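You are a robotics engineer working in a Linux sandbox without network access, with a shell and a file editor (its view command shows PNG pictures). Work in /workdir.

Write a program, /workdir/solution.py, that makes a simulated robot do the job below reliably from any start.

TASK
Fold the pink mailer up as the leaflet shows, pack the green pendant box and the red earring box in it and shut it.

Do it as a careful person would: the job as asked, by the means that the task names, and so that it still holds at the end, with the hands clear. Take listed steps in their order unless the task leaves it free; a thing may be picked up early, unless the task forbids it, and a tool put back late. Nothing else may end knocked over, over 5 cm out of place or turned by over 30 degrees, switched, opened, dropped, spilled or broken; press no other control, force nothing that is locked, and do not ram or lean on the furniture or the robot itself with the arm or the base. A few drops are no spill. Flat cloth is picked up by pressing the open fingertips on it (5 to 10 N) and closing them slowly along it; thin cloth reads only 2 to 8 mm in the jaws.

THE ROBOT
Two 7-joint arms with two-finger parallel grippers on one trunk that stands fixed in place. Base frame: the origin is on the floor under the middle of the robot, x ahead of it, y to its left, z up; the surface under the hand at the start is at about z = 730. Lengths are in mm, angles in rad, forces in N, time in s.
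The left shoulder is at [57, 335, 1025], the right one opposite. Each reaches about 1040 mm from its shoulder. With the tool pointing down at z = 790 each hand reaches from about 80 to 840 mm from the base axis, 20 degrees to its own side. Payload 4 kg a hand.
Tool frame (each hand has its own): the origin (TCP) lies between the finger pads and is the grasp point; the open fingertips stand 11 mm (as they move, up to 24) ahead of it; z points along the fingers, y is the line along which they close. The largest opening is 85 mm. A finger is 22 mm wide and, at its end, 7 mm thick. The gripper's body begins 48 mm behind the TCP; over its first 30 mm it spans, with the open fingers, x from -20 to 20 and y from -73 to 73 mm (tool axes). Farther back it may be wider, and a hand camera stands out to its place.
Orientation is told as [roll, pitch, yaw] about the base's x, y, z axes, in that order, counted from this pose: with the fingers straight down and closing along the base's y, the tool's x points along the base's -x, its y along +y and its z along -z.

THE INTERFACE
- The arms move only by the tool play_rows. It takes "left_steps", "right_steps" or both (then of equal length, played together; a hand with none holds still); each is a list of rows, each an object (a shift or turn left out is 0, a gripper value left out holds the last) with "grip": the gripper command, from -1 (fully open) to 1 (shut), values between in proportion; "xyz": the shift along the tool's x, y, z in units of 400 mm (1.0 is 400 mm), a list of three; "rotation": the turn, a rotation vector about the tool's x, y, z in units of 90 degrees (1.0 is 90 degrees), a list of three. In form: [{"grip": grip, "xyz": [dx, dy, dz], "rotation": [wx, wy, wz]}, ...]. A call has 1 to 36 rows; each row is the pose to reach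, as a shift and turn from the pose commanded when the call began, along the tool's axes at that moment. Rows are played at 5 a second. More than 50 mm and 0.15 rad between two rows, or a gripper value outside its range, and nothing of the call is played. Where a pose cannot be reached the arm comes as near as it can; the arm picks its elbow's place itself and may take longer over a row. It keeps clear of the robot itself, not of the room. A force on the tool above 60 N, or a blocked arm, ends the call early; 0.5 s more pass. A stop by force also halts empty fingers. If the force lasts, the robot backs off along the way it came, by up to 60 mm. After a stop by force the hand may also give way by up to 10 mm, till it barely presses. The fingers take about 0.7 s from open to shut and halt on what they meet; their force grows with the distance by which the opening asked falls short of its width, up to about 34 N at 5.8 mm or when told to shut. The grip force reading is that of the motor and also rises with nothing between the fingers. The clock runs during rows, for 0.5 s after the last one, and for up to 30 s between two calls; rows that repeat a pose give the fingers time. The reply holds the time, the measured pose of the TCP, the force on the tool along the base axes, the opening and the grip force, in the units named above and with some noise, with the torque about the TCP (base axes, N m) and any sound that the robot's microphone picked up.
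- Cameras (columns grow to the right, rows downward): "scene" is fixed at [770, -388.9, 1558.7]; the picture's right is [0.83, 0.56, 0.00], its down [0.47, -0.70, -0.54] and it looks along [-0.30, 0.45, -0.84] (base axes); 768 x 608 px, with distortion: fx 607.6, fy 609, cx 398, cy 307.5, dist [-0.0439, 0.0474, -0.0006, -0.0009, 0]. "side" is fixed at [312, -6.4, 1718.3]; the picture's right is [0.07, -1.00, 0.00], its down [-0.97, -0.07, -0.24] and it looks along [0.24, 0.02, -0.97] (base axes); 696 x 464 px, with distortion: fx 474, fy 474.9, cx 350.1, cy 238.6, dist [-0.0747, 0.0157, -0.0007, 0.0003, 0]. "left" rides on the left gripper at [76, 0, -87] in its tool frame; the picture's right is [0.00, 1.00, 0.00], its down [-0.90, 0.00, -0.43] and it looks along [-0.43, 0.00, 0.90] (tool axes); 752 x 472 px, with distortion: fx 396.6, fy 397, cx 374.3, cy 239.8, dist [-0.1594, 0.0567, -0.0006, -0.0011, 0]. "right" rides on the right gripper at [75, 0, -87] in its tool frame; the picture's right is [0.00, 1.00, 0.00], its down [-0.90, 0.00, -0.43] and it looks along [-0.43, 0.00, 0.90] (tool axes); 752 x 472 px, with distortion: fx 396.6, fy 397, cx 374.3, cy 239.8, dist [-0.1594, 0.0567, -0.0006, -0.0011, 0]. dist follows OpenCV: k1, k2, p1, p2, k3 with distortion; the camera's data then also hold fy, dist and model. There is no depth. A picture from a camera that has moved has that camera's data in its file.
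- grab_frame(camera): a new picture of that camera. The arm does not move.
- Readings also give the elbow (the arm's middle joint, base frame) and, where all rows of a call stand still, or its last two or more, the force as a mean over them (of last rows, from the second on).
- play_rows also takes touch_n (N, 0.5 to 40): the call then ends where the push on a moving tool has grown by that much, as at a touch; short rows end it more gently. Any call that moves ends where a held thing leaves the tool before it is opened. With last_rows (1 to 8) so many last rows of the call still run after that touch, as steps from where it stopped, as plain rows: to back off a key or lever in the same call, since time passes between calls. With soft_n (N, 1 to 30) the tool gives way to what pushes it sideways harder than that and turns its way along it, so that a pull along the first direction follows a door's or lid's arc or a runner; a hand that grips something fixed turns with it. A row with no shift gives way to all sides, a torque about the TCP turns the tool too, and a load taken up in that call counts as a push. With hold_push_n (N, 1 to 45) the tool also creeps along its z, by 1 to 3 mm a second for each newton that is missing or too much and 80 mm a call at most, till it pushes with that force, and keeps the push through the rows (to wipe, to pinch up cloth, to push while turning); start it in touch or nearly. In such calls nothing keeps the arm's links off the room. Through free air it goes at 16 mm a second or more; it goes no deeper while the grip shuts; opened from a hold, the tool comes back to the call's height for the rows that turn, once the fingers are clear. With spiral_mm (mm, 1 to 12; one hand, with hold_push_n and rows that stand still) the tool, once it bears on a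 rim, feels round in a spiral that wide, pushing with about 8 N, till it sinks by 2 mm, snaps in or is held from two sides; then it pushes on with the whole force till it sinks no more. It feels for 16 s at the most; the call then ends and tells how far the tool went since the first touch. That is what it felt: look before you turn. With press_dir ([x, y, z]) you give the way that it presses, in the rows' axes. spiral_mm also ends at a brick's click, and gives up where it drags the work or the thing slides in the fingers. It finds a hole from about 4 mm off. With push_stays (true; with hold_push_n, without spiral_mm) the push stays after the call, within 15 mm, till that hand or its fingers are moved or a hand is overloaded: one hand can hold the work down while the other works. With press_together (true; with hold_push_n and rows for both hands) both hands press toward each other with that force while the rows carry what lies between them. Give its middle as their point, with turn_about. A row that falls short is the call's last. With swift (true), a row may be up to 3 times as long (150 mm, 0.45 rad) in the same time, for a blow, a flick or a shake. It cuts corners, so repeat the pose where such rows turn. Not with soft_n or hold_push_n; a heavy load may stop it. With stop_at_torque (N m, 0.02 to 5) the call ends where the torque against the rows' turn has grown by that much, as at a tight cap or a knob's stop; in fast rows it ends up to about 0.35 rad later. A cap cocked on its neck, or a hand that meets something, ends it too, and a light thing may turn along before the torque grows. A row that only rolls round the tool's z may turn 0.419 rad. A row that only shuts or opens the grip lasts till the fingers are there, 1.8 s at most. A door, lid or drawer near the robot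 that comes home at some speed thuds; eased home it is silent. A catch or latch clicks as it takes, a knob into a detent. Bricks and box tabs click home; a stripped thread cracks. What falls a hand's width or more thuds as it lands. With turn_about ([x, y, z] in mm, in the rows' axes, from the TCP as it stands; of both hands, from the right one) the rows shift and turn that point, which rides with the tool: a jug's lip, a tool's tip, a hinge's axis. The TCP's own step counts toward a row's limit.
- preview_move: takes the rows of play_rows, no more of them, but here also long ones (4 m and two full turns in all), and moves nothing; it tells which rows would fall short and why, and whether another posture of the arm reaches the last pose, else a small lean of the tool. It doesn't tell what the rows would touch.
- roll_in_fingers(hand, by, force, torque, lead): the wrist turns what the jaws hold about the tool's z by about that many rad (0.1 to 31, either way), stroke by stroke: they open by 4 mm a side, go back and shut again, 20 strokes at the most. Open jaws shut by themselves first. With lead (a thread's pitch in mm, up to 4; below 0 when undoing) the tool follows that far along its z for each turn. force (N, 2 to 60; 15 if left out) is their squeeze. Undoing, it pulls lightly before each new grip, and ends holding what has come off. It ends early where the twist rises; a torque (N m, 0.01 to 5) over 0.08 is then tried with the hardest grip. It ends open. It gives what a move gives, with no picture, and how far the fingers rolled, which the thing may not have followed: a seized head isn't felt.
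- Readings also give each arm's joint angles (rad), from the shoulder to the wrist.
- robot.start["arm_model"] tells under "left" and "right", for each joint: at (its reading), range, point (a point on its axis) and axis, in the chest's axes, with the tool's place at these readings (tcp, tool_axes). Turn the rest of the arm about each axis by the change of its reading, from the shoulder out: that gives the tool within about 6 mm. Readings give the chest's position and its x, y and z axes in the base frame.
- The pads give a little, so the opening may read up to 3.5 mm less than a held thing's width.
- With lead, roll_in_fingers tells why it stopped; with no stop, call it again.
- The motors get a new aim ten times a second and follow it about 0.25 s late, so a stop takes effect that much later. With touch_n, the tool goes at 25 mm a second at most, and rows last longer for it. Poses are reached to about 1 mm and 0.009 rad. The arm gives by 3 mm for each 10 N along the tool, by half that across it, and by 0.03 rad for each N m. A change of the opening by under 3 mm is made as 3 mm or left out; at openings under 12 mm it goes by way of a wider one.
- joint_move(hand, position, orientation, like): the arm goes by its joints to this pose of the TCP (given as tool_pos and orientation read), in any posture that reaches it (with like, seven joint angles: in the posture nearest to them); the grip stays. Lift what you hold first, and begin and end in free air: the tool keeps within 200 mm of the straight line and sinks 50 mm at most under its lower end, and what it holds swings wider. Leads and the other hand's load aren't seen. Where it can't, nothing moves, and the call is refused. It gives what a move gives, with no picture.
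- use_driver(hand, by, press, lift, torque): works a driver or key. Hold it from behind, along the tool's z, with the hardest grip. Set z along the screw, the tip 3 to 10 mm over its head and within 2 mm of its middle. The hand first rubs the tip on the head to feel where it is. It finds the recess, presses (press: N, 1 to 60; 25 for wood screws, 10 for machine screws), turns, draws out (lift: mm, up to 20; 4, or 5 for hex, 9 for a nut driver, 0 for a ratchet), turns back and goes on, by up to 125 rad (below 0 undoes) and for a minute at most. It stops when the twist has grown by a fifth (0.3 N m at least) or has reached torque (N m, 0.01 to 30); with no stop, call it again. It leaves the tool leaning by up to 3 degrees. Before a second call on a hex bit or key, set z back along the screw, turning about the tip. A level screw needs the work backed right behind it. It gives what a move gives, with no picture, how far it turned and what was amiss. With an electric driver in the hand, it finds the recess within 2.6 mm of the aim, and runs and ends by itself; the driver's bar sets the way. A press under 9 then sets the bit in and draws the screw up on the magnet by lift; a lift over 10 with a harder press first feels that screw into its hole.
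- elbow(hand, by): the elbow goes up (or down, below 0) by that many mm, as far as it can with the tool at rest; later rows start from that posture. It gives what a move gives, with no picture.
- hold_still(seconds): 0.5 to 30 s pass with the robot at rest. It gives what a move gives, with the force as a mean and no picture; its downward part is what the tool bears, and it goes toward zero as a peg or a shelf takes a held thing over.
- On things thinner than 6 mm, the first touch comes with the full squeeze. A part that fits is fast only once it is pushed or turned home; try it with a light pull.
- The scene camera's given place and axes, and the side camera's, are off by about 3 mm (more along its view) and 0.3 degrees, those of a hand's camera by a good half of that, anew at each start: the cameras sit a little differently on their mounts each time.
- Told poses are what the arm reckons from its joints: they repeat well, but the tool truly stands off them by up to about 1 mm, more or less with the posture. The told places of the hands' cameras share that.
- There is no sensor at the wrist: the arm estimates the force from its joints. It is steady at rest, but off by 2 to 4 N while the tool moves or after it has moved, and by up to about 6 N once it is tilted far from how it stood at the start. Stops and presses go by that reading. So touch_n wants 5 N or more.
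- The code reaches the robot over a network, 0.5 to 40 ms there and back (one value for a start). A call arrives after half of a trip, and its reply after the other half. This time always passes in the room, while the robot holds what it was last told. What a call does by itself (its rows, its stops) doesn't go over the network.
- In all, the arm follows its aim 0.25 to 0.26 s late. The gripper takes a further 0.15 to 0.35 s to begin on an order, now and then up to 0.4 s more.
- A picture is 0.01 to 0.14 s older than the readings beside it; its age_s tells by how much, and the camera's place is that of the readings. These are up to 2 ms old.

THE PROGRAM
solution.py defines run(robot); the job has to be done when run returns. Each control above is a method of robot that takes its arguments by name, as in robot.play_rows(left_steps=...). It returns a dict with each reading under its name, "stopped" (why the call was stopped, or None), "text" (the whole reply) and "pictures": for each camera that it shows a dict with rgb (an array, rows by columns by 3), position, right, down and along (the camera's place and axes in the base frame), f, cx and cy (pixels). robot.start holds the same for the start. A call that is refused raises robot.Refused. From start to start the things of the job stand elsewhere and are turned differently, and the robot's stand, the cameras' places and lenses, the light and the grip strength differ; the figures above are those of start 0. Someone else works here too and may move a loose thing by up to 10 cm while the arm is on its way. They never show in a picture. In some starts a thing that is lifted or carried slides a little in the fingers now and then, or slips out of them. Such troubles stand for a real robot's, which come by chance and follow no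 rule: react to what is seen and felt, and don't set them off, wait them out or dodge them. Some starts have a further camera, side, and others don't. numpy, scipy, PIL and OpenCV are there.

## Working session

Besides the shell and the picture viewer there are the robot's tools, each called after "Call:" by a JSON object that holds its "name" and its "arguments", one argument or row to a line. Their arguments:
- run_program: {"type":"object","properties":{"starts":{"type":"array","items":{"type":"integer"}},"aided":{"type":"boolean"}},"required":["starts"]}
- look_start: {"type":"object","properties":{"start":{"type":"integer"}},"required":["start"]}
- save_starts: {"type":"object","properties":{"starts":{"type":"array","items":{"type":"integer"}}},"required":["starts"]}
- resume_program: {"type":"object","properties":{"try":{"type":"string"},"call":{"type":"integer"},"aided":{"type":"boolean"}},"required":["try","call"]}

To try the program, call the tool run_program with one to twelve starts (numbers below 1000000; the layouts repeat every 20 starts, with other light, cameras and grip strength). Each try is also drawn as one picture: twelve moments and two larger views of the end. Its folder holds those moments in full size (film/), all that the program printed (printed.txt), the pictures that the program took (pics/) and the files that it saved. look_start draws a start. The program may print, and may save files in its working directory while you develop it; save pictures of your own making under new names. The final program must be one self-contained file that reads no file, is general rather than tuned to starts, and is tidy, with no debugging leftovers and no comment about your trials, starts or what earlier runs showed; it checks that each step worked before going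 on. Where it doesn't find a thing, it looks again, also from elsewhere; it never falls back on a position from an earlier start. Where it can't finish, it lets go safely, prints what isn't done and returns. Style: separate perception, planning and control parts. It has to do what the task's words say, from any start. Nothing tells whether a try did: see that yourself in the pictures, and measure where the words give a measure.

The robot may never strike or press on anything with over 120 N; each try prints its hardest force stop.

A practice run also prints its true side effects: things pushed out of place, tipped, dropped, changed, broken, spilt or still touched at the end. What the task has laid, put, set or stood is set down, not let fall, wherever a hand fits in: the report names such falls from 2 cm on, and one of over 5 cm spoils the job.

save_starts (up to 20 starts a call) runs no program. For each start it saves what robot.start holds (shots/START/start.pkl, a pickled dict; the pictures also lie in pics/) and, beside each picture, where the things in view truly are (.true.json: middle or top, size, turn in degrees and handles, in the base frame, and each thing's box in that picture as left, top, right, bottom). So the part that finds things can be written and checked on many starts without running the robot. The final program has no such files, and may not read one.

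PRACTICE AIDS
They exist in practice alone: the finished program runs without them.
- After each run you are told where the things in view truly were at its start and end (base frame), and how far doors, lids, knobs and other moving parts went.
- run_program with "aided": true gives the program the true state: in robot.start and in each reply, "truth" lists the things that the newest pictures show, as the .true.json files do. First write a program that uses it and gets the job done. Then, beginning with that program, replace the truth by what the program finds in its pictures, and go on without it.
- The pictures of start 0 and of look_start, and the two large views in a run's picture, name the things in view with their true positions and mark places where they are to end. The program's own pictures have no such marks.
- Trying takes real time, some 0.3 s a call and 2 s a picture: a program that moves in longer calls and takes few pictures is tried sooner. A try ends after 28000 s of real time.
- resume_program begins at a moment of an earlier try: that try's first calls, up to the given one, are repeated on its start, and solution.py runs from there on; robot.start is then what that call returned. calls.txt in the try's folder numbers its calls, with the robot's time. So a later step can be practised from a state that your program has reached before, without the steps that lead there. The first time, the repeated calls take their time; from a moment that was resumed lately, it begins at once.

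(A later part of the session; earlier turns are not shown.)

```bash
cd /workdir/dev; cat e_steps.py
```

```text
# ---------------------------------------------------------------- the job

TABLE_MIDDLE = vec(-40, 520, 0)
OTHER_VIEWS = (vec(-140, 440, 0), vec(60, 500, 0), vec(-140, 540, 0), vec(0, 400, 0))
GOES, ROUNDS = 3, 7


class Station:
    """Keeps track of where things are, and takes the hands to them and back to where they can look."""

    def __init__(self, hands, eyes):
        self.hands, self.eyes = hands, eyes
        self.mailer, self.boxes, self.sighted = state_at(TABLE_MIDDLE), {}, set()
        self.clutter = self.flat_place = self.folding_place = None

    @property
    def place(self):
        return place_of(self.mailer)

    def at(self, hand, pose, place=None):
        """A pose of the hands' ways as that hand's pose in the bench frame."""
        return placed(hand, pose.mirrored(SIGN[hand]), self.place if place is None else place)

    def follow(self, hand, poses, **options):
        self.hands.move(hand, *[self.at(hand, pose) for pose in poses], **options)

    def views(self, centre, pose=lookout()):
        """Takes both hands up to their lookouts over that point; gives their pictures."""
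        ways = {}
        for hand in SIGN:
            start, goal = self.hands.aim[hand], self.at(hand, pose, (*centre[:2], 0))
            ways[hand] = [start.at_height(max(start.tip[2], OVER_WALLS)), goal.but(twist=start.twist, opening=start.opening),
                          goal.but(twist=start.twist), goal]
        self.hands.move_both(ways)
        return self.eyes.take(*SIGN)

    def survey(self):
        """Finds the blank and the boxes and picks the places to work at."""
        pictures = self.eyes.first_pictures()
        self.turn_to({hand: pose.but(twist=-180 * SIGN[hand]) for hand, pose in self.hands.aim.items()})
        for elsewhere in OTHER_VIEWS:
            guess = self.eyes.search_mailer(state_at(TABLE_MIDDLE), pictures, 380, 180)
            views = [view for pose in (lookout(-180), lookout()) for view in self.views(place_of(guess) + vec(0, 30, 0), pose)]
            blank = self.eyes.calibrate(guess, views)
            if blank is not None:
                break
            pictures = self.views(elsewhere) + self.eyes.take(*self.eyes.fixed)
        else:
            raise Trouble("the mailer is not to be seen")
        self.mailer, pictures = blank, pictures + views
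        for box in (GREEN_BOX, RED_BOX):
            self.locate(box, pictures)
        self.clutter = self.eyes.clutter(pictures, blank, self.boxes.values())
        self.flat_place, self.folding_place = work_places(self.clutter)

    def locate(self, box, pictures):
        """Searches the whole table for a box, in these pictures and then from elsewhere."""
        for elsewhere in OTHER_VIEWS:
            place = self.eyes.find_box(box, pictures, TABLE_MIDDLE + vec(90, 40, 0), 380)
            if place is not None:
                self.boxes[box] = place
                return
            pictures = self.views(elsewhere) + self.eyes.take(*self.eyes.fixed)
        raise Trouble(f"the {box.name} is not to be seen")

    def look(self, hinges):
        """Finds the mailer's place, the folds of these hinges, and the boxes anew."""
        for shift in ((0, 0), (0, -35), (50, 20), (-50, 20)):
            pictures = self.views(self.place[:2] + shift)
            mailer = self.eyes.follow_mailer(self.mailer, pictures, hinges)
            if mailer is not None:
                break
        else:
            raise Trouble("the mailer is not to be seen")
        self.mailer = mailer
        seen = {box: self.eyes.find_box(box, pictures, place, 130) for box, place in self.boxes.items()}
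        self.sighted = {box for box, place in seen.items() if place is not None}
        self.boxes.update({box: seen[box] for box in self.sighted})

    def confirm(self):
        if self.eyes.has_moved(self.mailer, self.eyes.take(*SIGN)):
            raise Mishap("the mailer is not where it was")

    def turn_to(self, goals):
        """Turns hands where they are and takes them to these poses in the bench frame."""
        ways = {}
        for hand, goal in goals.items():
            ready = self.hands.aim[hand].but(opening=goal.opening)
            ways[hand] = [ready, ready.but(twist=goal.twist), goal]
        self.hands.move_both(ways)

    def waiting_pose(self, hand):
        x = max((place[0] for place in (self.place, self.flat_place, self.folding_place)), key=lambda x: x * SIGN[hand])
        return self.at(hand, aside(), (x, self.folding_place[1], 0))

    def approach(self, goals):
        """Takes the hands from their lookouts to these poses, or aside, and checks that the mailer has stayed."""
        self.turn_to({hand: self.at(hand, goals[hand]) if hand in goals else self.waiting_pose(hand) for hand in SIGN})
        self.confirm()

    def hold_down(self, hand, pose, force):
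        self.follow(hand, [pose.shifted(z=2)], pace=20)
        self.hands.press(hand, force)
        self.confirm()

    def withdraw(self):
        """Frees both hands from wherever they are, so that they can go straight up to their lookouts."""
        for hand in SIGN:
            try:
                self.hands.back_out(hand)
                pose = self.hands.aim[hand]
                if pose.tip[1] > self.place[1] + 30 and SIGN[hand] * (pose.tip[0] - self.place[0]) < 200:
                    out = pose.but(tip=(self.place[0] + 200 * SIGN[hand], *pose.tip[1:]))
                    self.hands.move(hand, out, out.at_height(250), pace=20)
            except Mishap as mishap:
                print(f"While withdrawing the {hand} hand: {mishap}.")


class Folder(Station):
    """The steps that fold the mailer. Each is told how many goes at it have failed before."""

    def lift_edge(self, hand, first, second, direction):
        """Takes up the edge of a panel that lies flat; the direction is the one toward its hinge."""
        self.follow(hand, [second[0].at_height(20), second[0]], pace=20)
        toward_hinge = spin(self.mailer["yaw"]) @ (direction * (SIGN[hand], 1, 1))
        self.hands.push_along(hand, [self.at(hand, pose) for pose in first], toward_hinge, 11)
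        self.follow(hand, [second[0].at_height(30), second[0]], pace=15)
        self.follow(hand, second[1:], pace=4)

    def push_round(self, hand, way, seconds=5):
        """Takes a panel along to the end of the way, lets its crease set and eases it back."""
        self.follow(hand, way, pace=10)
        self.hands.wait(seconds)
        self.follow(hand, way[-2:-7:-1], pace=15)

    def raise_front_wall(self, failed):
        def poses(option):
            hand, side_lean = option
            ways = front_lifting_ways(side_lean)
            return [(hand, self.at(hand, pose)) for way in ways for pose in way] + [(OTHER[hand], self.at(OTHER[hand], blank_hold()))]

        hands = (RIGHT, LEFT) if self.mailer["yaw"] > 12 else (LEFT, RIGHT)
        hand, side_lean = easiest([(hand, lean) for lean in (0, 12, 22) for hand in hands], poses)
        first, second, fold = front_lifting_ways(side_lean)
        self.approach({hand: second[0].at_height(60), OTHER[hand]: blank_hold().at_height(60)})
        self.hold_down(OTHER[hand], blank_hold(), 42)
        self.lift_edge(hand, first, second, vec(0, 1, 0))
        self.follow(hand, fold, pace=8)
        self.hands.wait(2 + 3 * failed)
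        self.follow(hand, fold[-2::-1] + [fold[0].shifted(y=-15)], pace=15)
        self.hands.ease(OTHER[hand])

    def pinch_front_wall(self, other_poses):
        """Takes the front wall with the hand, and the swing, that also reach these poses."""
        def poses(option):
            hand, swing = option
            return [(hand, self.at(hand, front_pinch(0, wall, swing=swing), place))
                    for place in (self.place, self.folding_place)] + other_poses(hand, swing)

        wall = np.clip(self.mailer["front wall"], 78, 90)
        hand, swing = easiest([(hand, swing) for swing in (0, 15, 30) for hand in SIGN], poses)
        pinch, wide = front_pinch(0, wall, swing=swing), front_pinch(0, wall, 60, swing=swing).shifted(y=-8, z=4)
        self.approach({hand: wide.backed(75)})
        self.follow(hand, [wide] + [pinch.but(opening=30, squeeze=False)] * 2 + [pinch] * 5, pace=20)
        if self.hands.opening(hand) < 1:
            raise Mishap("the fingers missed the front wall")
        self.mailer["front wall"] = wall
        return hand, swing

    def slide(self, hand, pinch, goal):
        way = [self.at(hand, pinch.shifted(z=4), place) for place in np.linspace(self.place, goal, 7)]
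        self.hands.move(hand, *way, self.at(hand, pinch, goal), pace=12, turning=3)
        self.mailer.update(zip(PLACE, goal))

    def release_front_wall(self, hand, wall, swing):
        free = front_pinch(0, wall, 60, swing=swing).shifted(y=-6, z=4)
        self.follow(hand, [front_pinch(0, wall, swing=swing)] + [free] * 4 + [free.backed(60)], pace=20)

    def slide_back(self):
        hand, swing = self.pinch_front_wall(lambda hand, swing: [])
        self.slide(hand, front_pinch(0, self.mailer["front wall"], swing=swing), self.folding_place)
        self.release_front_wall(hand, self.mailer["front wall"], swing)

    def raise_back_wall(self, failed):
        """Tips the floor over by the front wall while the other hand keeps the lid on the table."""
        def poses(hand, swing):
            way = [front_pinch(0, 78, swing=swing)] + tipping_ways(swing)[0]
            return [(hand, self.at(hand, pose, self.flat_place)) for pose in way] + [(OTHER[hand], self.at(OTHER[hand], hold, self.flat_place))]

        hold = lid_hold()
        hand, swing = self.pinch_front_wall(poses)
        holder, (over, back, down) = OTHER[hand], tipping_ways(swing)
        self.slide(hand, front_pinch(0, self.mailer["front wall"], swing=swing), self.flat_place)
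        self.turn_to({holder: self.at(holder, hold.at_height(OVER_WALLS))})
        self.hold_down(holder, hold, 20)
        self.follow(hand, over, pace=12)
        self.hands.wait(5 + 3 * failed)
        self.follow(hand, back, pace=14)
        self.hands.ease(holder)
        self.follow(holder, [hold.shifted(x=20, z=25), hold.shifted(x=150, z=50)], pace=25)
        self.follow(hand, down, pace=14)
        self.slide(hand, down[-1], self.folding_place)
        self.release_front_wall(hand, 72, swing)
        self.hands.move(holder, self.hands.aim[holder].at_height(220))

    def overbend_walls(self, failed):
        """Folds the front and the back wall so far that they stay nearly upright."""
        def poses(side_lean):
            return [(LEFT, self.at(LEFT, pose)) for way in ways_to_walls(side_lean) for pose in way]

        side_lean, last = easiest((12, 17, 22), poses), 147 + 4 * failed
        to_front, to_back, away = ways_to_walls(side_lean)
        self.approach({LEFT: to_front[0], RIGHT: side_hold().at_height(60)})
        self.hold_down(RIGHT, side_hold(), 42)
        if self.mailer["front wall"] < STANDING[0]:
            way = overbending_way(1, side_lean, last)
            self.follow(LEFT, to_front[1:], pace=20)
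            self.push_round(LEFT, way, 7)
            self.follow(LEFT, [way[1].at_height(OVER_WALLS)], pace=25)
        if self.mailer["back wall"] < STANDING[0]:
            self.follow(LEFT, to_back[:3], pace=40)
            self.follow(LEFT, to_back[3:], pace=10)
            self.push_round(LEFT, overbending_way(-1, side_lean, last), 7)
            self.follow(LEFT, away, pace=25)
        self.hands.ease(RIGHT)

    def fold_ears(self, hand, failed):
        beside = ear_way(1, 150)[0].but(tip=(150, -30, 26))
        self.approach({hand: beside.at_height(OVER_WALLS), OTHER[hand]: floor_hold().at_height(OVER_WALLS)})
        self.hold_down(OTHER[hand], floor_hold(), 30)
        for way_in, ear in ((1, "front ear"), (-1, "back ear")):
            if self.mailer[f"{hand} {ear}"] < SQUARE[0]:
                way = ear_way(way_in, 150 + 5 * failed)
                self.follow(hand, [beside, way[0].shifted(x=35, z=12)], pace=25)
                self.push_round(hand, way)
                self.follow(hand, [way[5].shifted(x=45, z=12)], pace=16)
        self.follow(hand, [beside], pace=30)
        self.hands.ease(OTHER[hand])

    def crease_side(self, hand, failed):
        """Raises a side and breaks the crease between its outer wall and the strip along its top."""
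        first, second, arc, leave = side_lifting_ways()
        flat = self.mailer[f"{hand} outer wall"] < 25
        self.approach({hand: second[0].at_height(OVER_WALLS) if flat else leave[-1],
                       OTHER[hand]: floor_hold().at_height(OVER_WALLS)})
        self.hold_down(OTHER[hand], floor_hold(), 42)
        if flat:
            self.lift_edge(hand, first, second, vec(-1, 0, 0))
            self.follow(hand, arc, pace=7)
            self.hands.wait(3)
            self.follow(hand, leave, pace=16)
        ready = strip_clamp(38, 26, 50, out=12)
        self.follow(hand, [ready.backed(85), ready], pace=20)
        self.follow(hand, [strip_clamp(50, 18, 24, 6), strip_clamp(65, 10, 20, 4), strip_clamp(80, 10, 16)], pace=7)
        self.follow(hand, [strip_clamp(80, 10)] * 2)
        if self.hands.opening(hand) < 1:
            raise Mishap("the fingers missed the side")
        self.follow(hand, [strip_clamp(outer, lean, push=push) for outer, lean, push in
                           ((65, 6, 0), (50, 0, 2), (35, -8, 5), (22, -18, 9), (16, -27, 11))], pace=6)
        self.hands.wait(5 + 2 * failed)
        self.follow(hand, [strip_clamp(30, -27, push=2), strip_clamp(45, -24), strip_clamp(55, -22)], pace=7)
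        self.follow(hand, [strip_clamp(55, -22, 60, 8), strip_clamp(55, -10, 60, 70), over_side()], pace=15)
        self.hands.ease(OTHER[hand])

    def steady_far_side(self, hand, way):
        """Bears on the top of the side that is not being rolled."""
        self.follow(hand, [way[0].at_height(72)], pace=15)
        self.follow(hand, way, pace=4)
        self.hands.unloaded[hand] = self.hands.aim[hand].at_height(72)
        self.confirm()

    def roll_side(self, hand, failed):
        """Rolls a side over the ears and seats its tabs in the floor's slots."""
        holder, way = OTHER[hand], rolling_way()
        steadying, rolled = steadying_way(holder in self.seated), self.mailer[f"{hand} outer wall"] > 80
        if rolled:
            way = [way[5].at_height(OVER_WALLS)] + way[5:]
        self.approach({holder: steadying[0].at_height(OVER_WALLS), hand: way[0] if rolled else over_side()})
        self.steady_far_side(holder, steadying)
        self.follow(hand, way[:1], pace=20)
        self.follow(hand, way[1:], pace=8)
        clicks = self.hands.clicks
        self.follow(hand, [side_squeeze(opening) for opening in (24, 18, 12, 9.4, 9.4)])
        self.follow(hand, [side_squeeze(9.4, -10)] * 3, pace=3)
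        eased, top = side_squeeze(9.4, 7), Pose((75, SIDE_Y, 74), 0, (0, -3))
        loose = eased.but(opening=30, squeeze=False)
        self.follow(hand, [eased, loose], pace=8)
        self.follow(hand, [loose.at_height(85), top.at_height(85), top], pace=25)
        self.follow(hand, [top.at_height(54)] * 3, pace=4)
        self.follow(hand, [top], pace=14)
        if self.hands.clicks > clicks:
            self.seated.add(hand)
        self.hands.ease(holder)

    def fold_flap_and_left_wing(self, failed):
        """The left hand folds them while the right one clamps the lid."""
        flap, wing, ready = flap_way(132 + 3 * failed), wing_way(3, 160 + 4 * failed), lid_clamp(50).backed(100)
        self.approach({RIGHT: ready.shifted(x=80), LEFT: flap[0].shifted(x=90, z=45)})
        self.follow(RIGHT, [ready, lid_clamp(50), lid_clamp(20), lid_clamp(), lid_clamp()], pace=20)
        if self.hands.opening(RIGHT) < 1:
            raise Mishap("the fingers missed the lid")
        if self.mailer["flap"] < TUCKING[0]:
            self.follow(LEFT, [flap[0].shifted(z=45), flap[0]], pace=30)
            self.push_round(LEFT, flap)
            self.follow(LEFT, [flap[4].shifted(z=25), flap[4].shifted(x=150, z=25)], pace=30)
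        if self.mailer["left wing"] < SQUARE[0]:
            self.follow(LEFT, [wing[0].shifted(x=60, z=100), wing[0].shifted(x=50, z=40), wing[0]], pace=30)
            self.push_round(LEFT, wing)
            self.follow(LEFT, [wing[4].shifted(x=40)], pace=20)
        self.follow(RIGHT, [lid_clamp(30), lid_clamp(50).backed(20), ready, ready.shifted(x=60)], pace=20)

    def fold_right_wing(self, failed):
        """The right hand folds it while the left one bears on a packed box."""
        wing, hold = wing_way(7, 160 + 4 * failed), load_hold_way()
        self.approach({LEFT: hold[0].shifted(x=30, z=30), RIGHT: wing[0].shifted(x=100, y=15, z=60)})
        self.follow(LEFT, hold[:-1], pace=25)
        self.hold_down(LEFT, hold[-1], 38)
        self.follow(RIGHT, [wing[0].shifted(x=60, y=15, z=20), wing[0]], pace=25)
        self.push_round(RIGHT, wing)
        self.follow(RIGHT, [wing[4].shifted(x=40)], pace=20)
        self.hands.ease(LEFT)
        self.follow(LEFT, hold[-2::-1], pace=25)

    def shut_lid(self, failed):
        """The right hand tucks the flap in and presses the lid home; the left one backs the mailer."""
        lid = np.clip(UPRIGHT - self.mailer["lid"], 45, UPRIGHT)
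        top, stop, (lower, tuck, press) = lid_straddle(lid, 70), backstop(), shutting_ways(lid)
        self.approach({RIGHT: top.shifted(z=50), LEFT: stop.shifted(x=170, y=25, z=90)})
        self.follow(RIGHT, [top.shifted(z=8)], pace=20)
        self.follow(RIGHT, lower, pace=8)
        self.follow(LEFT, [stop.shifted(x=150, y=25, z=50), stop.shifted(y=25, z=10), stop], pace=25)
        for pose in tuck + press:
            self.follow(RIGHT, [pose], pace=5)
        self.hands.wait(5 + 2 * failed)
        self.follow(RIGHT, [press[-1].shifted(z=60)], pace=12)
        self.follow(LEFT, [stop.shifted(y=25, z=10), stop.shifted(x=100, y=25, z=100)], pace=25)


class Packer(Folder):
    """The steps in which the right hand moves a box."""

    def corridor(self, pose, height):
        """The pose shifted into the free lane to the right of the mailer."""
        return pose.but(tip=(max(pose.tip[0], self.place[0] + 235), pose.tip[1], height))

    def pick(self, box):
        """Takes a box from where it is seen to stand and lifts it; gives the grip in the box's frame. The
        fingers square up a box that is turned further than the wrist can follow."""
        def held(lean):
            yaw = min(grip_turn(box, self.boxes[box], self.clutter), 20)
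            return placed(RIGHT, box_grip(box, lean), (*self.boxes[box][:2], yaw))

        def wide(lean, distance):
            return held(lean).but(opening=box.width + 20, squeeze=False).backed(distance)

        lean = easiest((5, 15, 25), lambda lean: [(RIGHT, wide(lean, 50))])
        view = wide(lean, 0).but(lean=(0, -20)).backed(130)
        self.turn_to({LEFT: self.waiting_pose(LEFT), RIGHT: self.at(RIGHT, aside(), (*self.place[:2], 0))})
        self.hands.move(RIGHT, self.corridor(view, 150), view)
        for near in (False, True, True, True):
            if near:
                self.hands.move(RIGHT, wide(lean, 50), pace=25)
            expected, seen = self.boxes[box], self.eyes.find_box(box, self.eyes.take(RIGHT), self.boxes[box], 130)
            if seen is None:
                self.withdraw()
                self.locate(box, self.views(self.place))
                raise Mishap(f"the {box.name} is not where it was")
            self.boxes[box] = seen
            if near and np.linalg.norm((seen - expected)[:2]) < 8:
                break
        self.hands.move(RIGHT, wide(lean, 25), wide(lean, 0), held(lean), held(lean), pace=15)
        if abs(self.hands.opening(RIGHT) - box.width) > 6:
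            raise Mishap(f"the fingers missed the {box.name}")
        self.hands.move(RIGHT, held(lean).at_height(CARRYING_HEIGHT), pace=20, carrying=True)
        return box_grip(box, lean)

    def set_down(self, box, pose):
        self.hands.move(RIGHT, pose.backed(14), pace=15, carrying=True)
        self.hands.move(RIGHT, pose.backed(-3), touch_n=5, carrying=True)
        free = self.hands.aim[RIGHT].but(opening=box.width + 5, squeeze=False)
        self.hands.move(RIGHT, free, free, free.backed(30), free.backed(85), pace=15)

    def park(self, box, rooms):
        goal = parking_place(self.clutter, rooms, self.boxes[box], [place for other, place in self.boxes.items() if other is not box])
        put = placed(RIGHT, self.pick(box), goal)
        self.hands.move(RIGHT, put.at_height(CARRYING_HEIGHT), pace=25, carrying=True)
        self.set_down(box, put)
        self.boxes[box] = goal
        self.hands.move(RIGHT, self.corridor(self.hands.aim[RIGHT], 180), self.at(RIGHT, aside(), (*self.place[:2], 0)))

    def pack(self, box, side, failed):
        grip = self.pick(box)
        berth, beside = box_berth(grip, side), grip.but(tip=(235, -12, CARRYING_HEIGHT))
        over = berth.backed(75)
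        self.hands.move(RIGHT, self.corridor(self.hands.aim[RIGHT], CARRYING_HEIGHT), self.at(RIGHT, beside), pace=30, carrying=True)
        self.follow(RIGHT, [beside.but(tip=(150, -12, OVER_WALLS)), over.shifted(y=-10, z=12), over], pace=25, carrying=True)
        self.set_down(box, self.at(RIGHT, berth))
        self.boxes[box] = vec(*self.at(RIGHT, berth).tip[:2], self.mailer["yaw"])

    def is_packed(self, box):
        return box in self.sighted and within([(self.place, ((-56, 56, -36, 36),))], *self.boxes[box][:2])


# Folds as (least, usual, most).
RAISED, STANDING, SQUARE, TUCKING = (45, 58, 110), (74, 82, 105), (75, 88, 115), (55, 74, 115)
AJAR, CREASED, ROLLED, SHUT = (22, 40, 80), (33, 51, 110), (83, 90, 97), (85, 91, 100)
Step = namedtuple("Step", "name action folds check", defaults=[lambda: True])


class Job(Packer):
    """Goes through the leaflet's steps, and looks after each whether it has worked."""

    def __init__(self, hands, eyes):
        super().__init__(hands, eyes)
        self.seated = set()
        self.steps = [Step("raising the front wall", self.raise_front_wall, {"front wall": RAISED}),
                      Step("raising the back wall", self.raise_back_wall, {"back wall": RAISED, "front wall": RAISED}),
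                      Step("setting both walls upright", self.overbend_walls, {"back wall": STANDING, "front wall": STANDING})]
        for side in (RIGHT, LEFT):
            self.steps.append(Step(f"folding the {side} ears in", partial(self.fold_ears, side),
                                   {f"{side} front ear": SQUARE, f"{side} back ear": SQUARE}))
        for side in (LEFT, RIGHT):
            outer, strip, inner = (f"{side} {panel}" for panel in ("outer wall", "strip", "inner wall"))
            self.steps += [Step(f"raising the {side} side", partial(self.crease_side, side), {outer: AJAR, strip: CREASED}),
                           Step(f"rolling the {side} side into its slots", partial(self.roll_side, side),
                                {outer: ROLLED, inner: SQUARE, strip: SQUARE}, partial(self.seated.__contains__, side))]
        for box, side in ((GREEN_BOX, -1), (RED_BOX, 1)):
            self.steps.append(Step(f"packing the {box.name}", partial(self.pack, box, side), {}, partial(self.is_packed, box)))
        self.steps += [Step("folding the flap and the left wing", self.fold_flap_and_left_wing, {"left wing": SQUARE, "flap": TUCKING}),
                       Step("folding the right wing", self.fold_right_wing, {"right wing": SQUARE}),
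                       Step("shutting the lid", self.shut_lid, {"lid": SHUT})]

    def do(self):
        self.survey()
        while self.steps:
            self.perform(self.steps[0])
            del self.steps[0]

    def hindrance(self):
        """What has to be put right before the next step, as a function that does so, or None."""
        if len(self.seated) < 2:
            rooms = rooms_needed(self.mailer, self.flat_place, self.folding_place)
            for box, place in self.boxes.items():
                if within(rooms, *place[:2], np.hypot(box.width, box.length) / 2 + 4):
                    return partial(self.park, box, rooms)
        astray = np.abs(self.place - self.folding_place) > (25, 30, 10)
        if astray.any() and self.mailer["back wall"] > RAISED[0] and self.mailer["lid"] < 20:
            return self.slide_back
        return None

    def perform(self, step):
        failed = 0
        for _ in range(ROUNDS):
            chore = self.hindrance()
            try:
                if chore:
                    chore()
                else:
                    step.action(failed)
                    self.mailer.update({hinge: usual for hinge, (_, usual, _) in step.folds.items()})
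                    failed += 1
            except Mishap as mishap:
                print(f"While {step.name}: {mishap}.")
                self.withdraw()
            self.look(() if chore else step.folds)
            if step.check() and all(least <= self.mailer[hinge] <= most for hinge, (least, _, most) in step.folds.items()):
                return
            if failed == GOES:
                break
        raise Trouble(f"{step.name} did not work")


def run(robot):
    job = Job(Hands(robot), Eyes(robot))
    try:
        job.do()
    except (Trouble, Mishap) as trouble:
        job.withdraw()
        print(f"Stopped: {trouble}. Not done: {', '.join(step.name for step in job.steps)}.")
    else:
        print("The mailer is folded, packed and shut.")
```

```bash
cd /workdir/dev; cat dev_log.py mkd.sh
```

```text
import pickle, sys, time
NAMES = {'front wall': 'front wall', 'back wall': 'back wall', 'lid': 'lid', 'tuck flap': 'flap'}
for _s in SIGN:
    for _a, _b in (('front ear',) * 2, ('back ear',) * 2, ('outer wall',) * 2, ('wall top', 'strip'), ('inner wall',) * 2, ('lid wing', 'wing')): NAMES[f'{_s} {_a}'] = f'{_s} {_b}'
ab = lambda n: {'front wall': 'front', 'back wall': 'back'}.get(n) or (''.join(w[0] for w in n.replace(' wall', '').split()).upper() if ' ' in n else n)
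fmt = lambda v, d=0: ','.join(f'{x:.{d}f}' for x in v)
LOG = open('log.txt', 'w', buffering=1)
def log(*a): print(*a, file=LOG)
def where():
    f, out = sys._getframe(2), []
    while f:
        if f.f_code.co_name not in ('do', 'perform', 'call', 'play', 'move', 'move_both', 'follow', 'run', 'g', '<listcomp>', '<dictcomp>', 'take', 'note') and f.f_globals is globals(): out.append((f.f_code.co_name, f.f_lineno))
        f = f.f_back
    return f'{out[-1][0]}:{out[-1][1]}' + ('/' + out[0][0] if len(out) > 1 else '') if out else '?'
class Spy:
    def __init__(s, robot):
        s.r, s.start, s.Refused, s.truth, s.fresh, s.n, s.prev, s.job, s.pics, s.lastplace = robot, robot.start, robot.Refused, {}, {}, 0, {}, None, 0, {}; s.note(robot.start)
    def note(s, r):
        t = r.get('truth')
        if t:
            if isinstance(t, dict): t = t.get('things', [])
            s.fresh = {x['name']: x for x in t}; s.truth.update(s.fresh)
        s.t = r.get('t', 0)
        return r
    def angles(s): return {NAMES[n[12:]]: t['now'] for n, t in s.truth.items() if n.startswith('pink mailer ') and n[12:] in NAMES}
    def place(s, n='pink mailer'):
        if n not in s.truth: return vec(0, 0, 0)
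        t = s.truth[n]; return vec(*from_base(t['centre'])[:2], (t['yaw'] + 270) % 360 - 180)
    def state(s): return state_at(s.place(), s.angles())
    def __getattr__(s, n):
        f = getattr(s.r, n)
        def g(**k):
            r = s.note(f(**k)); s.n += 1
            if n == 'grab_frame': s.pics += 1; return r
            ex = [l[:110] for l in r.get('text', '').split('\n') if any(w in l for w in ('heard', 'short', 'reach'))]
            P = s.place(); R = spin(-P[2]); o = ''
            for h in SIGN:
                if n == 'hold_still' or h + '_steps' in k or abs(r[h + '_ft_force'][2]) > 8:
                    a = TO_BENCH @ Rotation.from_euler('xyz', r[h + '_orientation']).as_matrix() @ np.diag([-1., 1, -1]); w = min(max(r[h + '_width'], 0), 85)
                    o += f" {h[0].upper()}[{fmt(R @ (from_base(r[h + '_tool_pos']) + a[:, 2] * tip_reach(w) - vec(*P[:2], 0)))}|{fmt(R @ TO_BENCH @ r[h + '_ft_force'])}|w{w:.0f}|j{fmt(np.degrees(r[h + '_joint angles'])[[2, 6]])}]"
            ch = {m: a for m, a in sorted(s.angles().items()) if abs(a - s.prev.get(m, 0)) > 1.5}; s.prev.update(ch)
            o += ' ' + ' '.join(f'{ab(m)}={a:.0f}' for m, a in ch.items())
            for m in ('pink mailer', GREEN_BOX.name, RED_BOX.name):
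                if m in s.truth and np.abs(s.place(m) - s.lastplace.get(m, 999)).max() > 1.5:
                    s.lastplace[m] = s.place(m); o += f" @{m[0]}{fmt(s.place(m))}" + (f" z{s.truth[m]['centre'][2] - 730:.0f}" if m[0] != 'p' else '') + (f" tilt{s.truth[m]['tilt']}" if s.truth[m]['tilt'] else '')
            log(f'#{s.n} t{s.t:.0f} {where()}{o}' + (f" STOP {r['stopped'][:75]}" if r.get('stopped') else '') + (f' {ex}' if ex else ''))
            return r
        return g
class DevEyes(Eyes):
    """logs perception against the truth; with HELP it hands out the truth where perception is off"""
    def __init__(s, spy): Eyes.__init__(s, spy); s.spy, s.records, s.aided = spy, [], bool(spy.truth); s.help = HELP and s.aided
    def first_pictures(s):
        P = Eyes.first_pictures(s)
        for p in P: p.no = (0, p.camera)
        return P
    def take(s, *cameras):
        out = []
        for c in cameras: p = Eyes.take(s, c)[0]; p.no = (s.spy.pics, c); out.append(p)
        return out
    def record(s, kind, pictures, **k):
        s.records.append(dict(kind=kind, n=s.spy.n, where=where(), pics=[p.no for p in pictures], truth=dict(s.spy.state()), fresh=list(s.spy.fresh), offsets=dict(s.offsets),
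                              boxes={b.name: s.spy.place(b.name) for b in (GREEN_BOX, RED_BOX)}, **k))
        pickle.dump(s.records, open('records.pkl', 'wb'))
    def calibrate(s, blank, pictures):
        s.record('calibrate', pictures, state=dict(blank)); got = Eyes.calibrate(s, blank, pictures)
        log('  CAL', None if got is None else fmt(place_of(got) - s.spy.place(), 1), [fmt(o, 2) for o in s.offsets.values()])
        return got
    def follow_mailer(s, state, pictures, hinges=()):
        t0 = time.process_time(); s.record('follow', pictures, state=dict(state), hinges=list(hinges)); got = Eyes.follow_mailer(s, state, pictures, hinges); T = s.spy.state()
        if got is None: log('  LOOK none'); return T if s.help else None
        e = place_of(got) - place_of(T); bad = [m for m in list(MAILER.panels)[1:] if abs(got[m] - T[m]) > 7]
        log(f'  LOOK err {fmt(e, 1)} sup {Fit(MAILER, got, pictures, s.offsets).support():.2f}', ' '.join(f'{ab(m)}={got[m]:.0f}/{T[m]:.0f}' for m in dict.fromkeys([*hinges, *bad])), f'{time.process_time() - t0:.1f}s')
        if s.help:
            if np.abs(e).max() > 3.5: got.update(zip(PLACE, place_of(T))); print('SUB place', s.spy.n, fmt(e, 1))
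            for m in hinges:
                if abs(got[m] - T[m]) > 5 and 'strip' not in m and 'inner' not in m or abs(got[m] - T[m]) > 15: print('SUB', s.spy.n, ab(m), round(got[m]), round(T[m])); got[m] = T[m]
            for m in bad:
                if m not in hinges: got[m] = T[m]
        return got
    def has_moved(s, state, pictures):
        s.record('moved', pictures, state=dict(state)); got = Eyes.has_moved(s, state, pictures); e = place_of(state) - s.spy.place(); st = Fit(MAILER, state, pictures, s.offsets).strengths(within=9)
        log(f'  CONFIRM {got} err {fmt(e, 1)} n{len(st)} m{st.mean() if len(st) else 0:.2f}'); real = np.abs(e).max() > 6
        if s.help and real != got: print('SUB moved', s.spy.n, got, fmt(e)); return real
        return got
    def find_box(s, box, pictures, centre, reach):
        s.record('box', pictures, box=box.name, centre=centre, reach=reach); got = Eyes.find_box(s, box, pictures, centre, reach); T = s.spy.place(box.name); per = 90 if box is RED_BOX else 180
        e = None if got is None else vec(*(got - T)[:2], (got[2] - T[2] + per / 2) % per - per / 2)
        log('  BOX', box.name[:3], None if e is None else fmt(e, 1))
        if s.help and (e is None or np.abs(e[:2]).max() > 6 or abs(e[2]) > 10) and box.name in s.spy.truth and 'lid' not in where() and 'wing' not in where():
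            return T
        return got
class DevJob(Job):
    def perform(s, step):
        log('=====', step.name); Job.perform(s, step); print(f'ok {step.name} #{s.eyes.spy.n}') if VERBOSE else 0
    def survey(s):
        Job.survey(s); log('A', s.flat_place, 'B', s.folding_place); cv2.imwrite('clutter.png', cv2.resize(255 - s.clutter[::-1] * 255., None, fx=2, fy=2, interpolation=0))
        pickle.dump((s.clutter, s.flat_place, s.folding_place, dict(s.eyes.offsets)), open('survey.pkl', 'wb'))
HELP, VERBOSE, RESUME = True, False, None
def run(robot):
    spy = Spy(robot); job = DevJob(Hands(spy), DevEyes(spy))
    try:
        if RESUME:
            job.clutter, job.flat_place, job.folding_place, off = pickle.load(open(f'/workdir/runs/{RESUME[0]}/survey.pkl', 'rb')); job.eyes.offsets.update(off); job.seated = set(RESUME[2])
            job.eyes.take(*SIGN); job.mailer = spy.state(); job.boxes = {b: spy.place(b.name) for b in (GREEN_BOX, RED_BOX)}; job.look(()); del job.steps[:RESUME[1]]; job.survey = lambda: 0
        job.do()
    except (Trouble, Mishap) as trouble:
        job.withdraw(); print(f"Stopped: {trouble}. #{spy.n} t{spy.t:.0f}")
    else: print(f"Done #{spy.n} t{spy.t:.0f}")
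    if spy.truth: job.eyes.take(*SIGN); print(' '.join(f'{ab(m)}={a:.0f}' for m, a in sorted(spy.angles().items())), fmt(spy.place()))
#!/bin/bash
cd /workdir/dev; ./mk.sh a_head.py p_see.py p_eyes.py b_pose.py c_plan.py d_ctl.py e_steps.py "$@"
```

```bash
cd /workdir/runs; for s in 0 4 8 10 11 18; do echo "== $s"; wc -l 047_start$s/log.txt; cat 047_start$s/printed.txt | cut -c1-200 | head -50; done
```

```text
== 0
366 047_start0/log.txt
[ WARN:0@17.042] global loadsave.cpp:1063 imwrite_ Unsupported depth image for selected encoder is fallbacked to CV_8U.
SUB 91 front 139 84
SUB moved 173 False 2,-11,-1
While rolling the left side into its slots: the mailer is not where it was.
While rolling the left side into its slots: the mailer is not where it was.
While rolling the left side into its slots: the mailer is not where it was.
SUB 233 LI 103 86
SUB 233 LS 5 93
SUB 260 RO 36 54
SUB 260 RS 68 51
SUB 279 RS 56 93
While packing the green pendant box: the fingers missed the green pendant box.
While packing the green pendant box: the fingers missed the green pendant box.
While packing the green pendant box: the fingers missed the green pendant box.
While packing the green pendant box: the fingers missed the green pendant box.
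While packing the green pendant box: the fingers missed the green pendant box.
While packing the green pendant box: the fingers missed the green pendant box.
Stopped: packing the green pendant box did not work. #361 t672
back=89 flap=0 front=89 LBE=90 LFE=90 LI=86 LO=90 LS=93 LW=0 lid=-1 RBE=90 RFE=90 RI=86 RO=90 RS=93 RW=-2 -63,441,15
== 4
101 047_start4/log.txt
[ WARN:0@20.934] global loadsave.cpp:1063 imwrite_ Unsupported depth image for selected encoder is fallbacked to CV_8U.
While raising the front wall: the fingers missed the green pendant box.
While raising the front wall: the fingers missed the green pendant box.
While raising the front wall: the fingers missed the green pendant box.
While raising the front wall: the fingers missed the green pendant box.
While raising the front wall: the fingers missed the green pendant box.
While raising the front wall: the fingers missed the green pendant box.
While raising the front wall: the fingers missed the green pendant box.
Stopped: raising the front wall did not work. #93 t122
back=0 flap=-0 front=0 LBE=0 LFE=0 LI=0 LO=-0 LS=0 LW=0 lid=-0 RBE=0 RFE=0 RI=0 RO=-0 RS=0 RW=0 -237,387,-15
== 8
189 047_start8/log.txt
[ WARN:0@21.587] global loadsave.cpp:1063 imwrite_ Unsupported depth image for selected encoder is fallbacked to CV_8U.
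While raising the front wall: the fingers missed the green pendant box.
SUB 105 front 137 84
While folding the right ears in: a pose is out of reach.
SUB 118 RFE 20 -4
While folding the right ears in: stopped in row 3 (left hand): the force on the tool passed its limit at 63 N (the readings are from after the stop).
SUB 128 RFE 20 -4
While folding the right ears in: a pose is out of reach.
SUB 141 RFE 24 -4
While folding the right ears in: stopped in row 3 (left hand): the force on the tool passed its limit at 63 N (the readings are from after the stop).
SUB 151 RFE 20 -4
While folding the right ears in: a pose is out of reach.
While folding the right ears in: stopped in row 3 (left hand): the force on the tool passed its limit at 68 N (the readings are from after the stop).
SUB 174 RFE 28 -4
While folding the right ears in: a pose is out of reach.
SUB 188 RFE 136 -4
Stopped: folding the right ears in did not work. #190 t331
back=79 flap=0 front=80 LBE=-1 LFE=-4 LI=0 LO=0 LS=0 LW=0 lid=0 RBE=-1 RFE=-4 RI=1 RO=0 RS=-0 RW=0 -66,330,0
== 10
265 047_start10/log.txt
[ WARN:0@17.899] global loadsave.cpp:1063 imwrite_ Unsupported depth image for selected encoder is fallbacked to CV_8U.
SUB 91 back 104 83
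SUB 91 front 135 83
While folding the right ears in: the mailer is not where it was.
SUB 99 RFE 24 -1
SUB 194 LI 24 63
SUB 194 LS 127 50
While rolling the left side into its slots: the mailer is not where it was.
SUB 207 LI 149 63
While rolling the left side into its slots: the mailer is not where it was.
While rolling the left side into its slots: the mailer is not where it was.
While rolling the left side into its slots: the mailer is not where it was.
While rolling the left side into its slots: the mailer is not where it was.
SUB 267 LI 149 62
Stopped: rolling the left side into its slots did not work. #269 t527
back=75 flap=-4 front=85 LBE=86 LFE=86 LI=62 LO=49 LS=50 LW=0 lid=19 RBE=80 RFE=76 RI=1 RO=0 RS=-1 RW=38 -57,432,4
== 11
90 047_start11/log.txt
[ WARN:0@18.379] global loadsave.cpp:1063 imwrite_ Unsupported depth image for selected encoder is fallbacked to CV_8U.
While raising the front wall: a pose is out of reach.
While raising the front wall: stopped in row 4 (right hand): the force on the tool passed its limit at 73 N (the readings are from after the stop).
While raising the front wall: a pose is out of reach.
While raising the front wall: a pose is out of reach.
While raising the front wall: a pose is out of reach.
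While raising the front wall: a pose is out of reach.
Stopped: raising the front wall did not work. #87 t155
back=0 flap=-0 front=0 LBE=0 LFE=0 LI=-0 LO=0 LS=-0 LW=0 lid=-0 RBE=0 RFE=0 RI=-0 RO=0 RS=-0 RW=0 -30,325,20
== 18
337 047_start18/log.txt
[ WARN:0@17.575] global loadsave.cpp:1063 imwrite_ Unsupported depth image for selected encoder is fallbacked to CV_8U.
SUB 92 front 136 84
SUB 115 RFE 151 87
SUB 166 LS 66 51
SUB moved 174 False -1,-11,-0
While rolling the left side into its slots: the mailer is not where it was.
While rolling the left side into its slots: the mailer is not where it was.
SUB 214 LI 103 86
SUB 214 LS 6 93
While raising the right side: the fingers missed the side.
While raising the right side: stopped in row 3 (left hand): the force on the tool passed its limit at 68 N (the readings are from after the stop).
While raising the right side: the fingers missed the side.
While raising the right side: stopped in row 5 (left hand): the force on the tool passed its limit at 60 N (the readings are from after the stop).
While raising the right side: the fingers missed the side.
While raising the right side: stopped in row 3 (left hand): the force on the tool passed its limit at 74 N (the readings are from after the stop).
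While raising the right side: the fingers missed the side.
Stopped: raising the right side did not work. #341 t680
back=89 flap=0 front=88 LBE=90 LFE=90 LI=87 LO=90 LS=92 LW=-0 lid=0 RBE=83 RFE=81 RI=0 RO=0 RS=0 RW=-0 -83,415,10
```

```bash
cd /workdir/runs; head -60 047_start4/log.txt | cut -c1-220
```

```text
#1 t4 survey:1544/turn_to L[-115,8,323|1,-1,0|w85|j5,3] R[712,313,244|0,-0,2|w85|j-85,-16]  @p-232,383,-16 @g-4,606,-9 z10 @r1,485,-5 z11
#2 t8 survey:1544/views L[-129,-26,292|-0,-0,2|w85|j12,38] R[116,43,293|1,-2,0|w85|j-75,-76] 
#5 t12 survey:1544/views L[-129,-27,292|0,0,2|w85|j-92,137] R[115,43,293|-0,-2,0|w85|j-109,51] 
  CAL 0.4,0.2,0.2 ['-1.02,-0.07,-1.88,0.02,-0.08,-0.01', '-1.20,0.50,-1.25,-0.01,-0.09,-0.02']
  BOX gre 0.3,-1.2,-1.1
  BOX red -2.6,-1.7,-0.6
A [-68. 380.   0.] B [-68. 368.   0.]
===== raising the front wall
#8 t14 park:1350/turn_to L[-220,-104,270|1,0,1|w85|j-83,139] R[238,43,270|-1,-0,0|w85|j-110,35] 
#9 t16 park:1350/pick R[171,233,130|0,-0,1|w71|j-65,-8] 
  BOX gre -0.9,-1.0,0.2
#11 t17 park:1350/pick R[153,275,58|0,0,1|w71|j-65,22] 
  BOX gre -8.9,-1.0,-1.0
#13 t20 park:1350/pick R[156,278,18|2,-2,10|w71|j-63,20] 
#14 t21 withdraw:1075/back_out L[-219,-104,270|1,-0,2|w85|j-83,139] R[156,278,18|2,-2,10|w71|j-63,20] 
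#15 t22 withdraw:1075/back_out R[156,278,18|1,-0,3|w71|j-62,20]  STOP stopped in row 1 (right hand): the force on the tool changed by as much as 
#16 t24 withdraw:1075/back_out R[152,276,84|-1,-0,1|w71|j-64,24]  @g-9,606,-9 z76 tilt2
#17 t27 look:1034/views L[-115,-57,292|-1,-0,0|w85|j-96,139] R[130,15,294|0,-1,0|w85|j-111,46]  @g-162,358,-4 z13 ['heard: thud']
  LOOK err 0.1,-0.0,0.0 sup 0.98  0.1s
  BOX gre None
  BOX red -3.1,-2.2,1.9
#20 t29 park:1350/turn_to L[-220,-104,270|-0,0,3|w85|j-83,138] R[238,46,273|-1,-0,1|w85|j-111,34] 
#21 t32 park:1350/pick R[88,-47,133|-0,-1,1|w70|j-60,-30] 
  BOX gre 0.3,0.5,0.1
#23 t34 park:1350/pick R[72,-6,59|0,-0,2|w70|j-63,-7] 
  BOX gre 1.4,0.9,0.3
#25 t37 park:1350/pick R[75,-0,23|3,4,19|w61|j-63,-7] 
#26 t38 withdraw:1075/back_out L[-218,-104,270|0,-1,2|w85|j-83,138] R[75,0,23|3,4,18|w60|j-62,-7] 
#27 t39 withdraw:1075/back_out R[74,0,23|1,-0,6|w51|j-62,-7]  @g-162,353,-3 z13 STOP stopped in row 1 (right hand): the force on the tool changed by as much as 
#28 t41 withdraw:1075/back_out R[69,1,91|0,-0,-0|w64|j-65,-4]  @g-163,348,-3 z13
#29 t44 look:1034/views L[-115,-57,292|1,0,2|w85|j-96,139] R[129,13,290|0,-1,-0|w85|j-108,47] 
  LOOK err 0.6,-0.7,-0.1 sup 0.98  0.1s
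  BOX gre 1.0,-1.2,-0.4
  BOX red -3.0,-2.7,3.0
#32 t45 park:1350/turn_to L[-220,-103,270|0,1,1|w85|j-84,138] R[239,42,268|-1,-1,0|w85|j-108,36] 
#33 t49 park:1350/pick R[90,-58,127|-0,-1,1|w70|j-56,-31] 
  BOX gre 0.3,0.5,-0.4
#35 t50 park:1350/pick R[73,-14,55|0,-1,2|w70|j-59,-6] 
  BOX gre 2.2,0.1,-3.6
#37 t53 park:1350/pick R[74,-12,23|4,1,35|w33|j-59,-11] 
#38 t55 withdraw:1075/back_out L[-219,-103,270|0,1,2|w85|j-84,138] R[73,-14,23|4,-3,35|w7|j-58,-11] 
#39 t57 withdraw:1075/back_out R[72,-14,75|0,0,0|w64|j-60,-9] 
#40 t60 look:1034/views L[-116,-59,292|0,0,0|w85|j-96,139] R[128,11,272|1,-1,1|w85|j-100,49] 
  LOOK err 0.3,-0.7,-0.1 sup 0.98  0.1s
  BOX gre 0.3,-0.9,-0.5
  BOX red -2.8,-2.4,2.1
#43 t62 park:1350/turn_to L[-220,-103,270|2,0,1|w85|j-84,138] R[238,43,253|-1,-1,0|w85|j-101,42] 
#44 t65 park:1350/pick R[92,-56,108|0,-1,-0|w70|j-48,-30] 
  BOX gre -0.3,0.3,-0.4
#46 t67 park:1350/pick R[77,-13,36|1,-0,1|w70|j-52,-4] 
  BOX gre 0.5,-0.4,-0.5
#48 t69 park:1350/pick R[82,-14,4|5,-1,24|w71|j-51,-6] 
#49 t70 withdraw:1075/back_out L[-220,-104,270|1,0,1|w85|j-84,138] R[82,-14,4|5,-2,24|w71|j-51,-6] 
#50 t71 withdraw:1075/back_out R[82,-14,4|1,-1,16|w71|j-51,-6] 
#51 t73 withdraw:1075/back_out R[76,-15,62|0,-1,-0|w71|j-54,-4]  @g-167,348,-4 z71 tilt1
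#52 t75 look:1034/views L[-111,-58,292|0,-0,1|w85|j-96,139] R[132,13,280|-0,-0,1|w85|j-105,47]  @p-237,383,-16 @g-122,355,2 z13 ['heard: thud']
  LOOK err 1.0,-0.8,-0.7 sup 0.97  0.1s
  BOX gre 2.4,-0.9,-1.2
  BOX red -2.6,-2.6,3.0
#55 t77 park:1350/turn_to L[-220,-103,270|1,1,1|w85|j-84,138] R[237,43,259|-0,-0,0|w85|j-105,36] 
```

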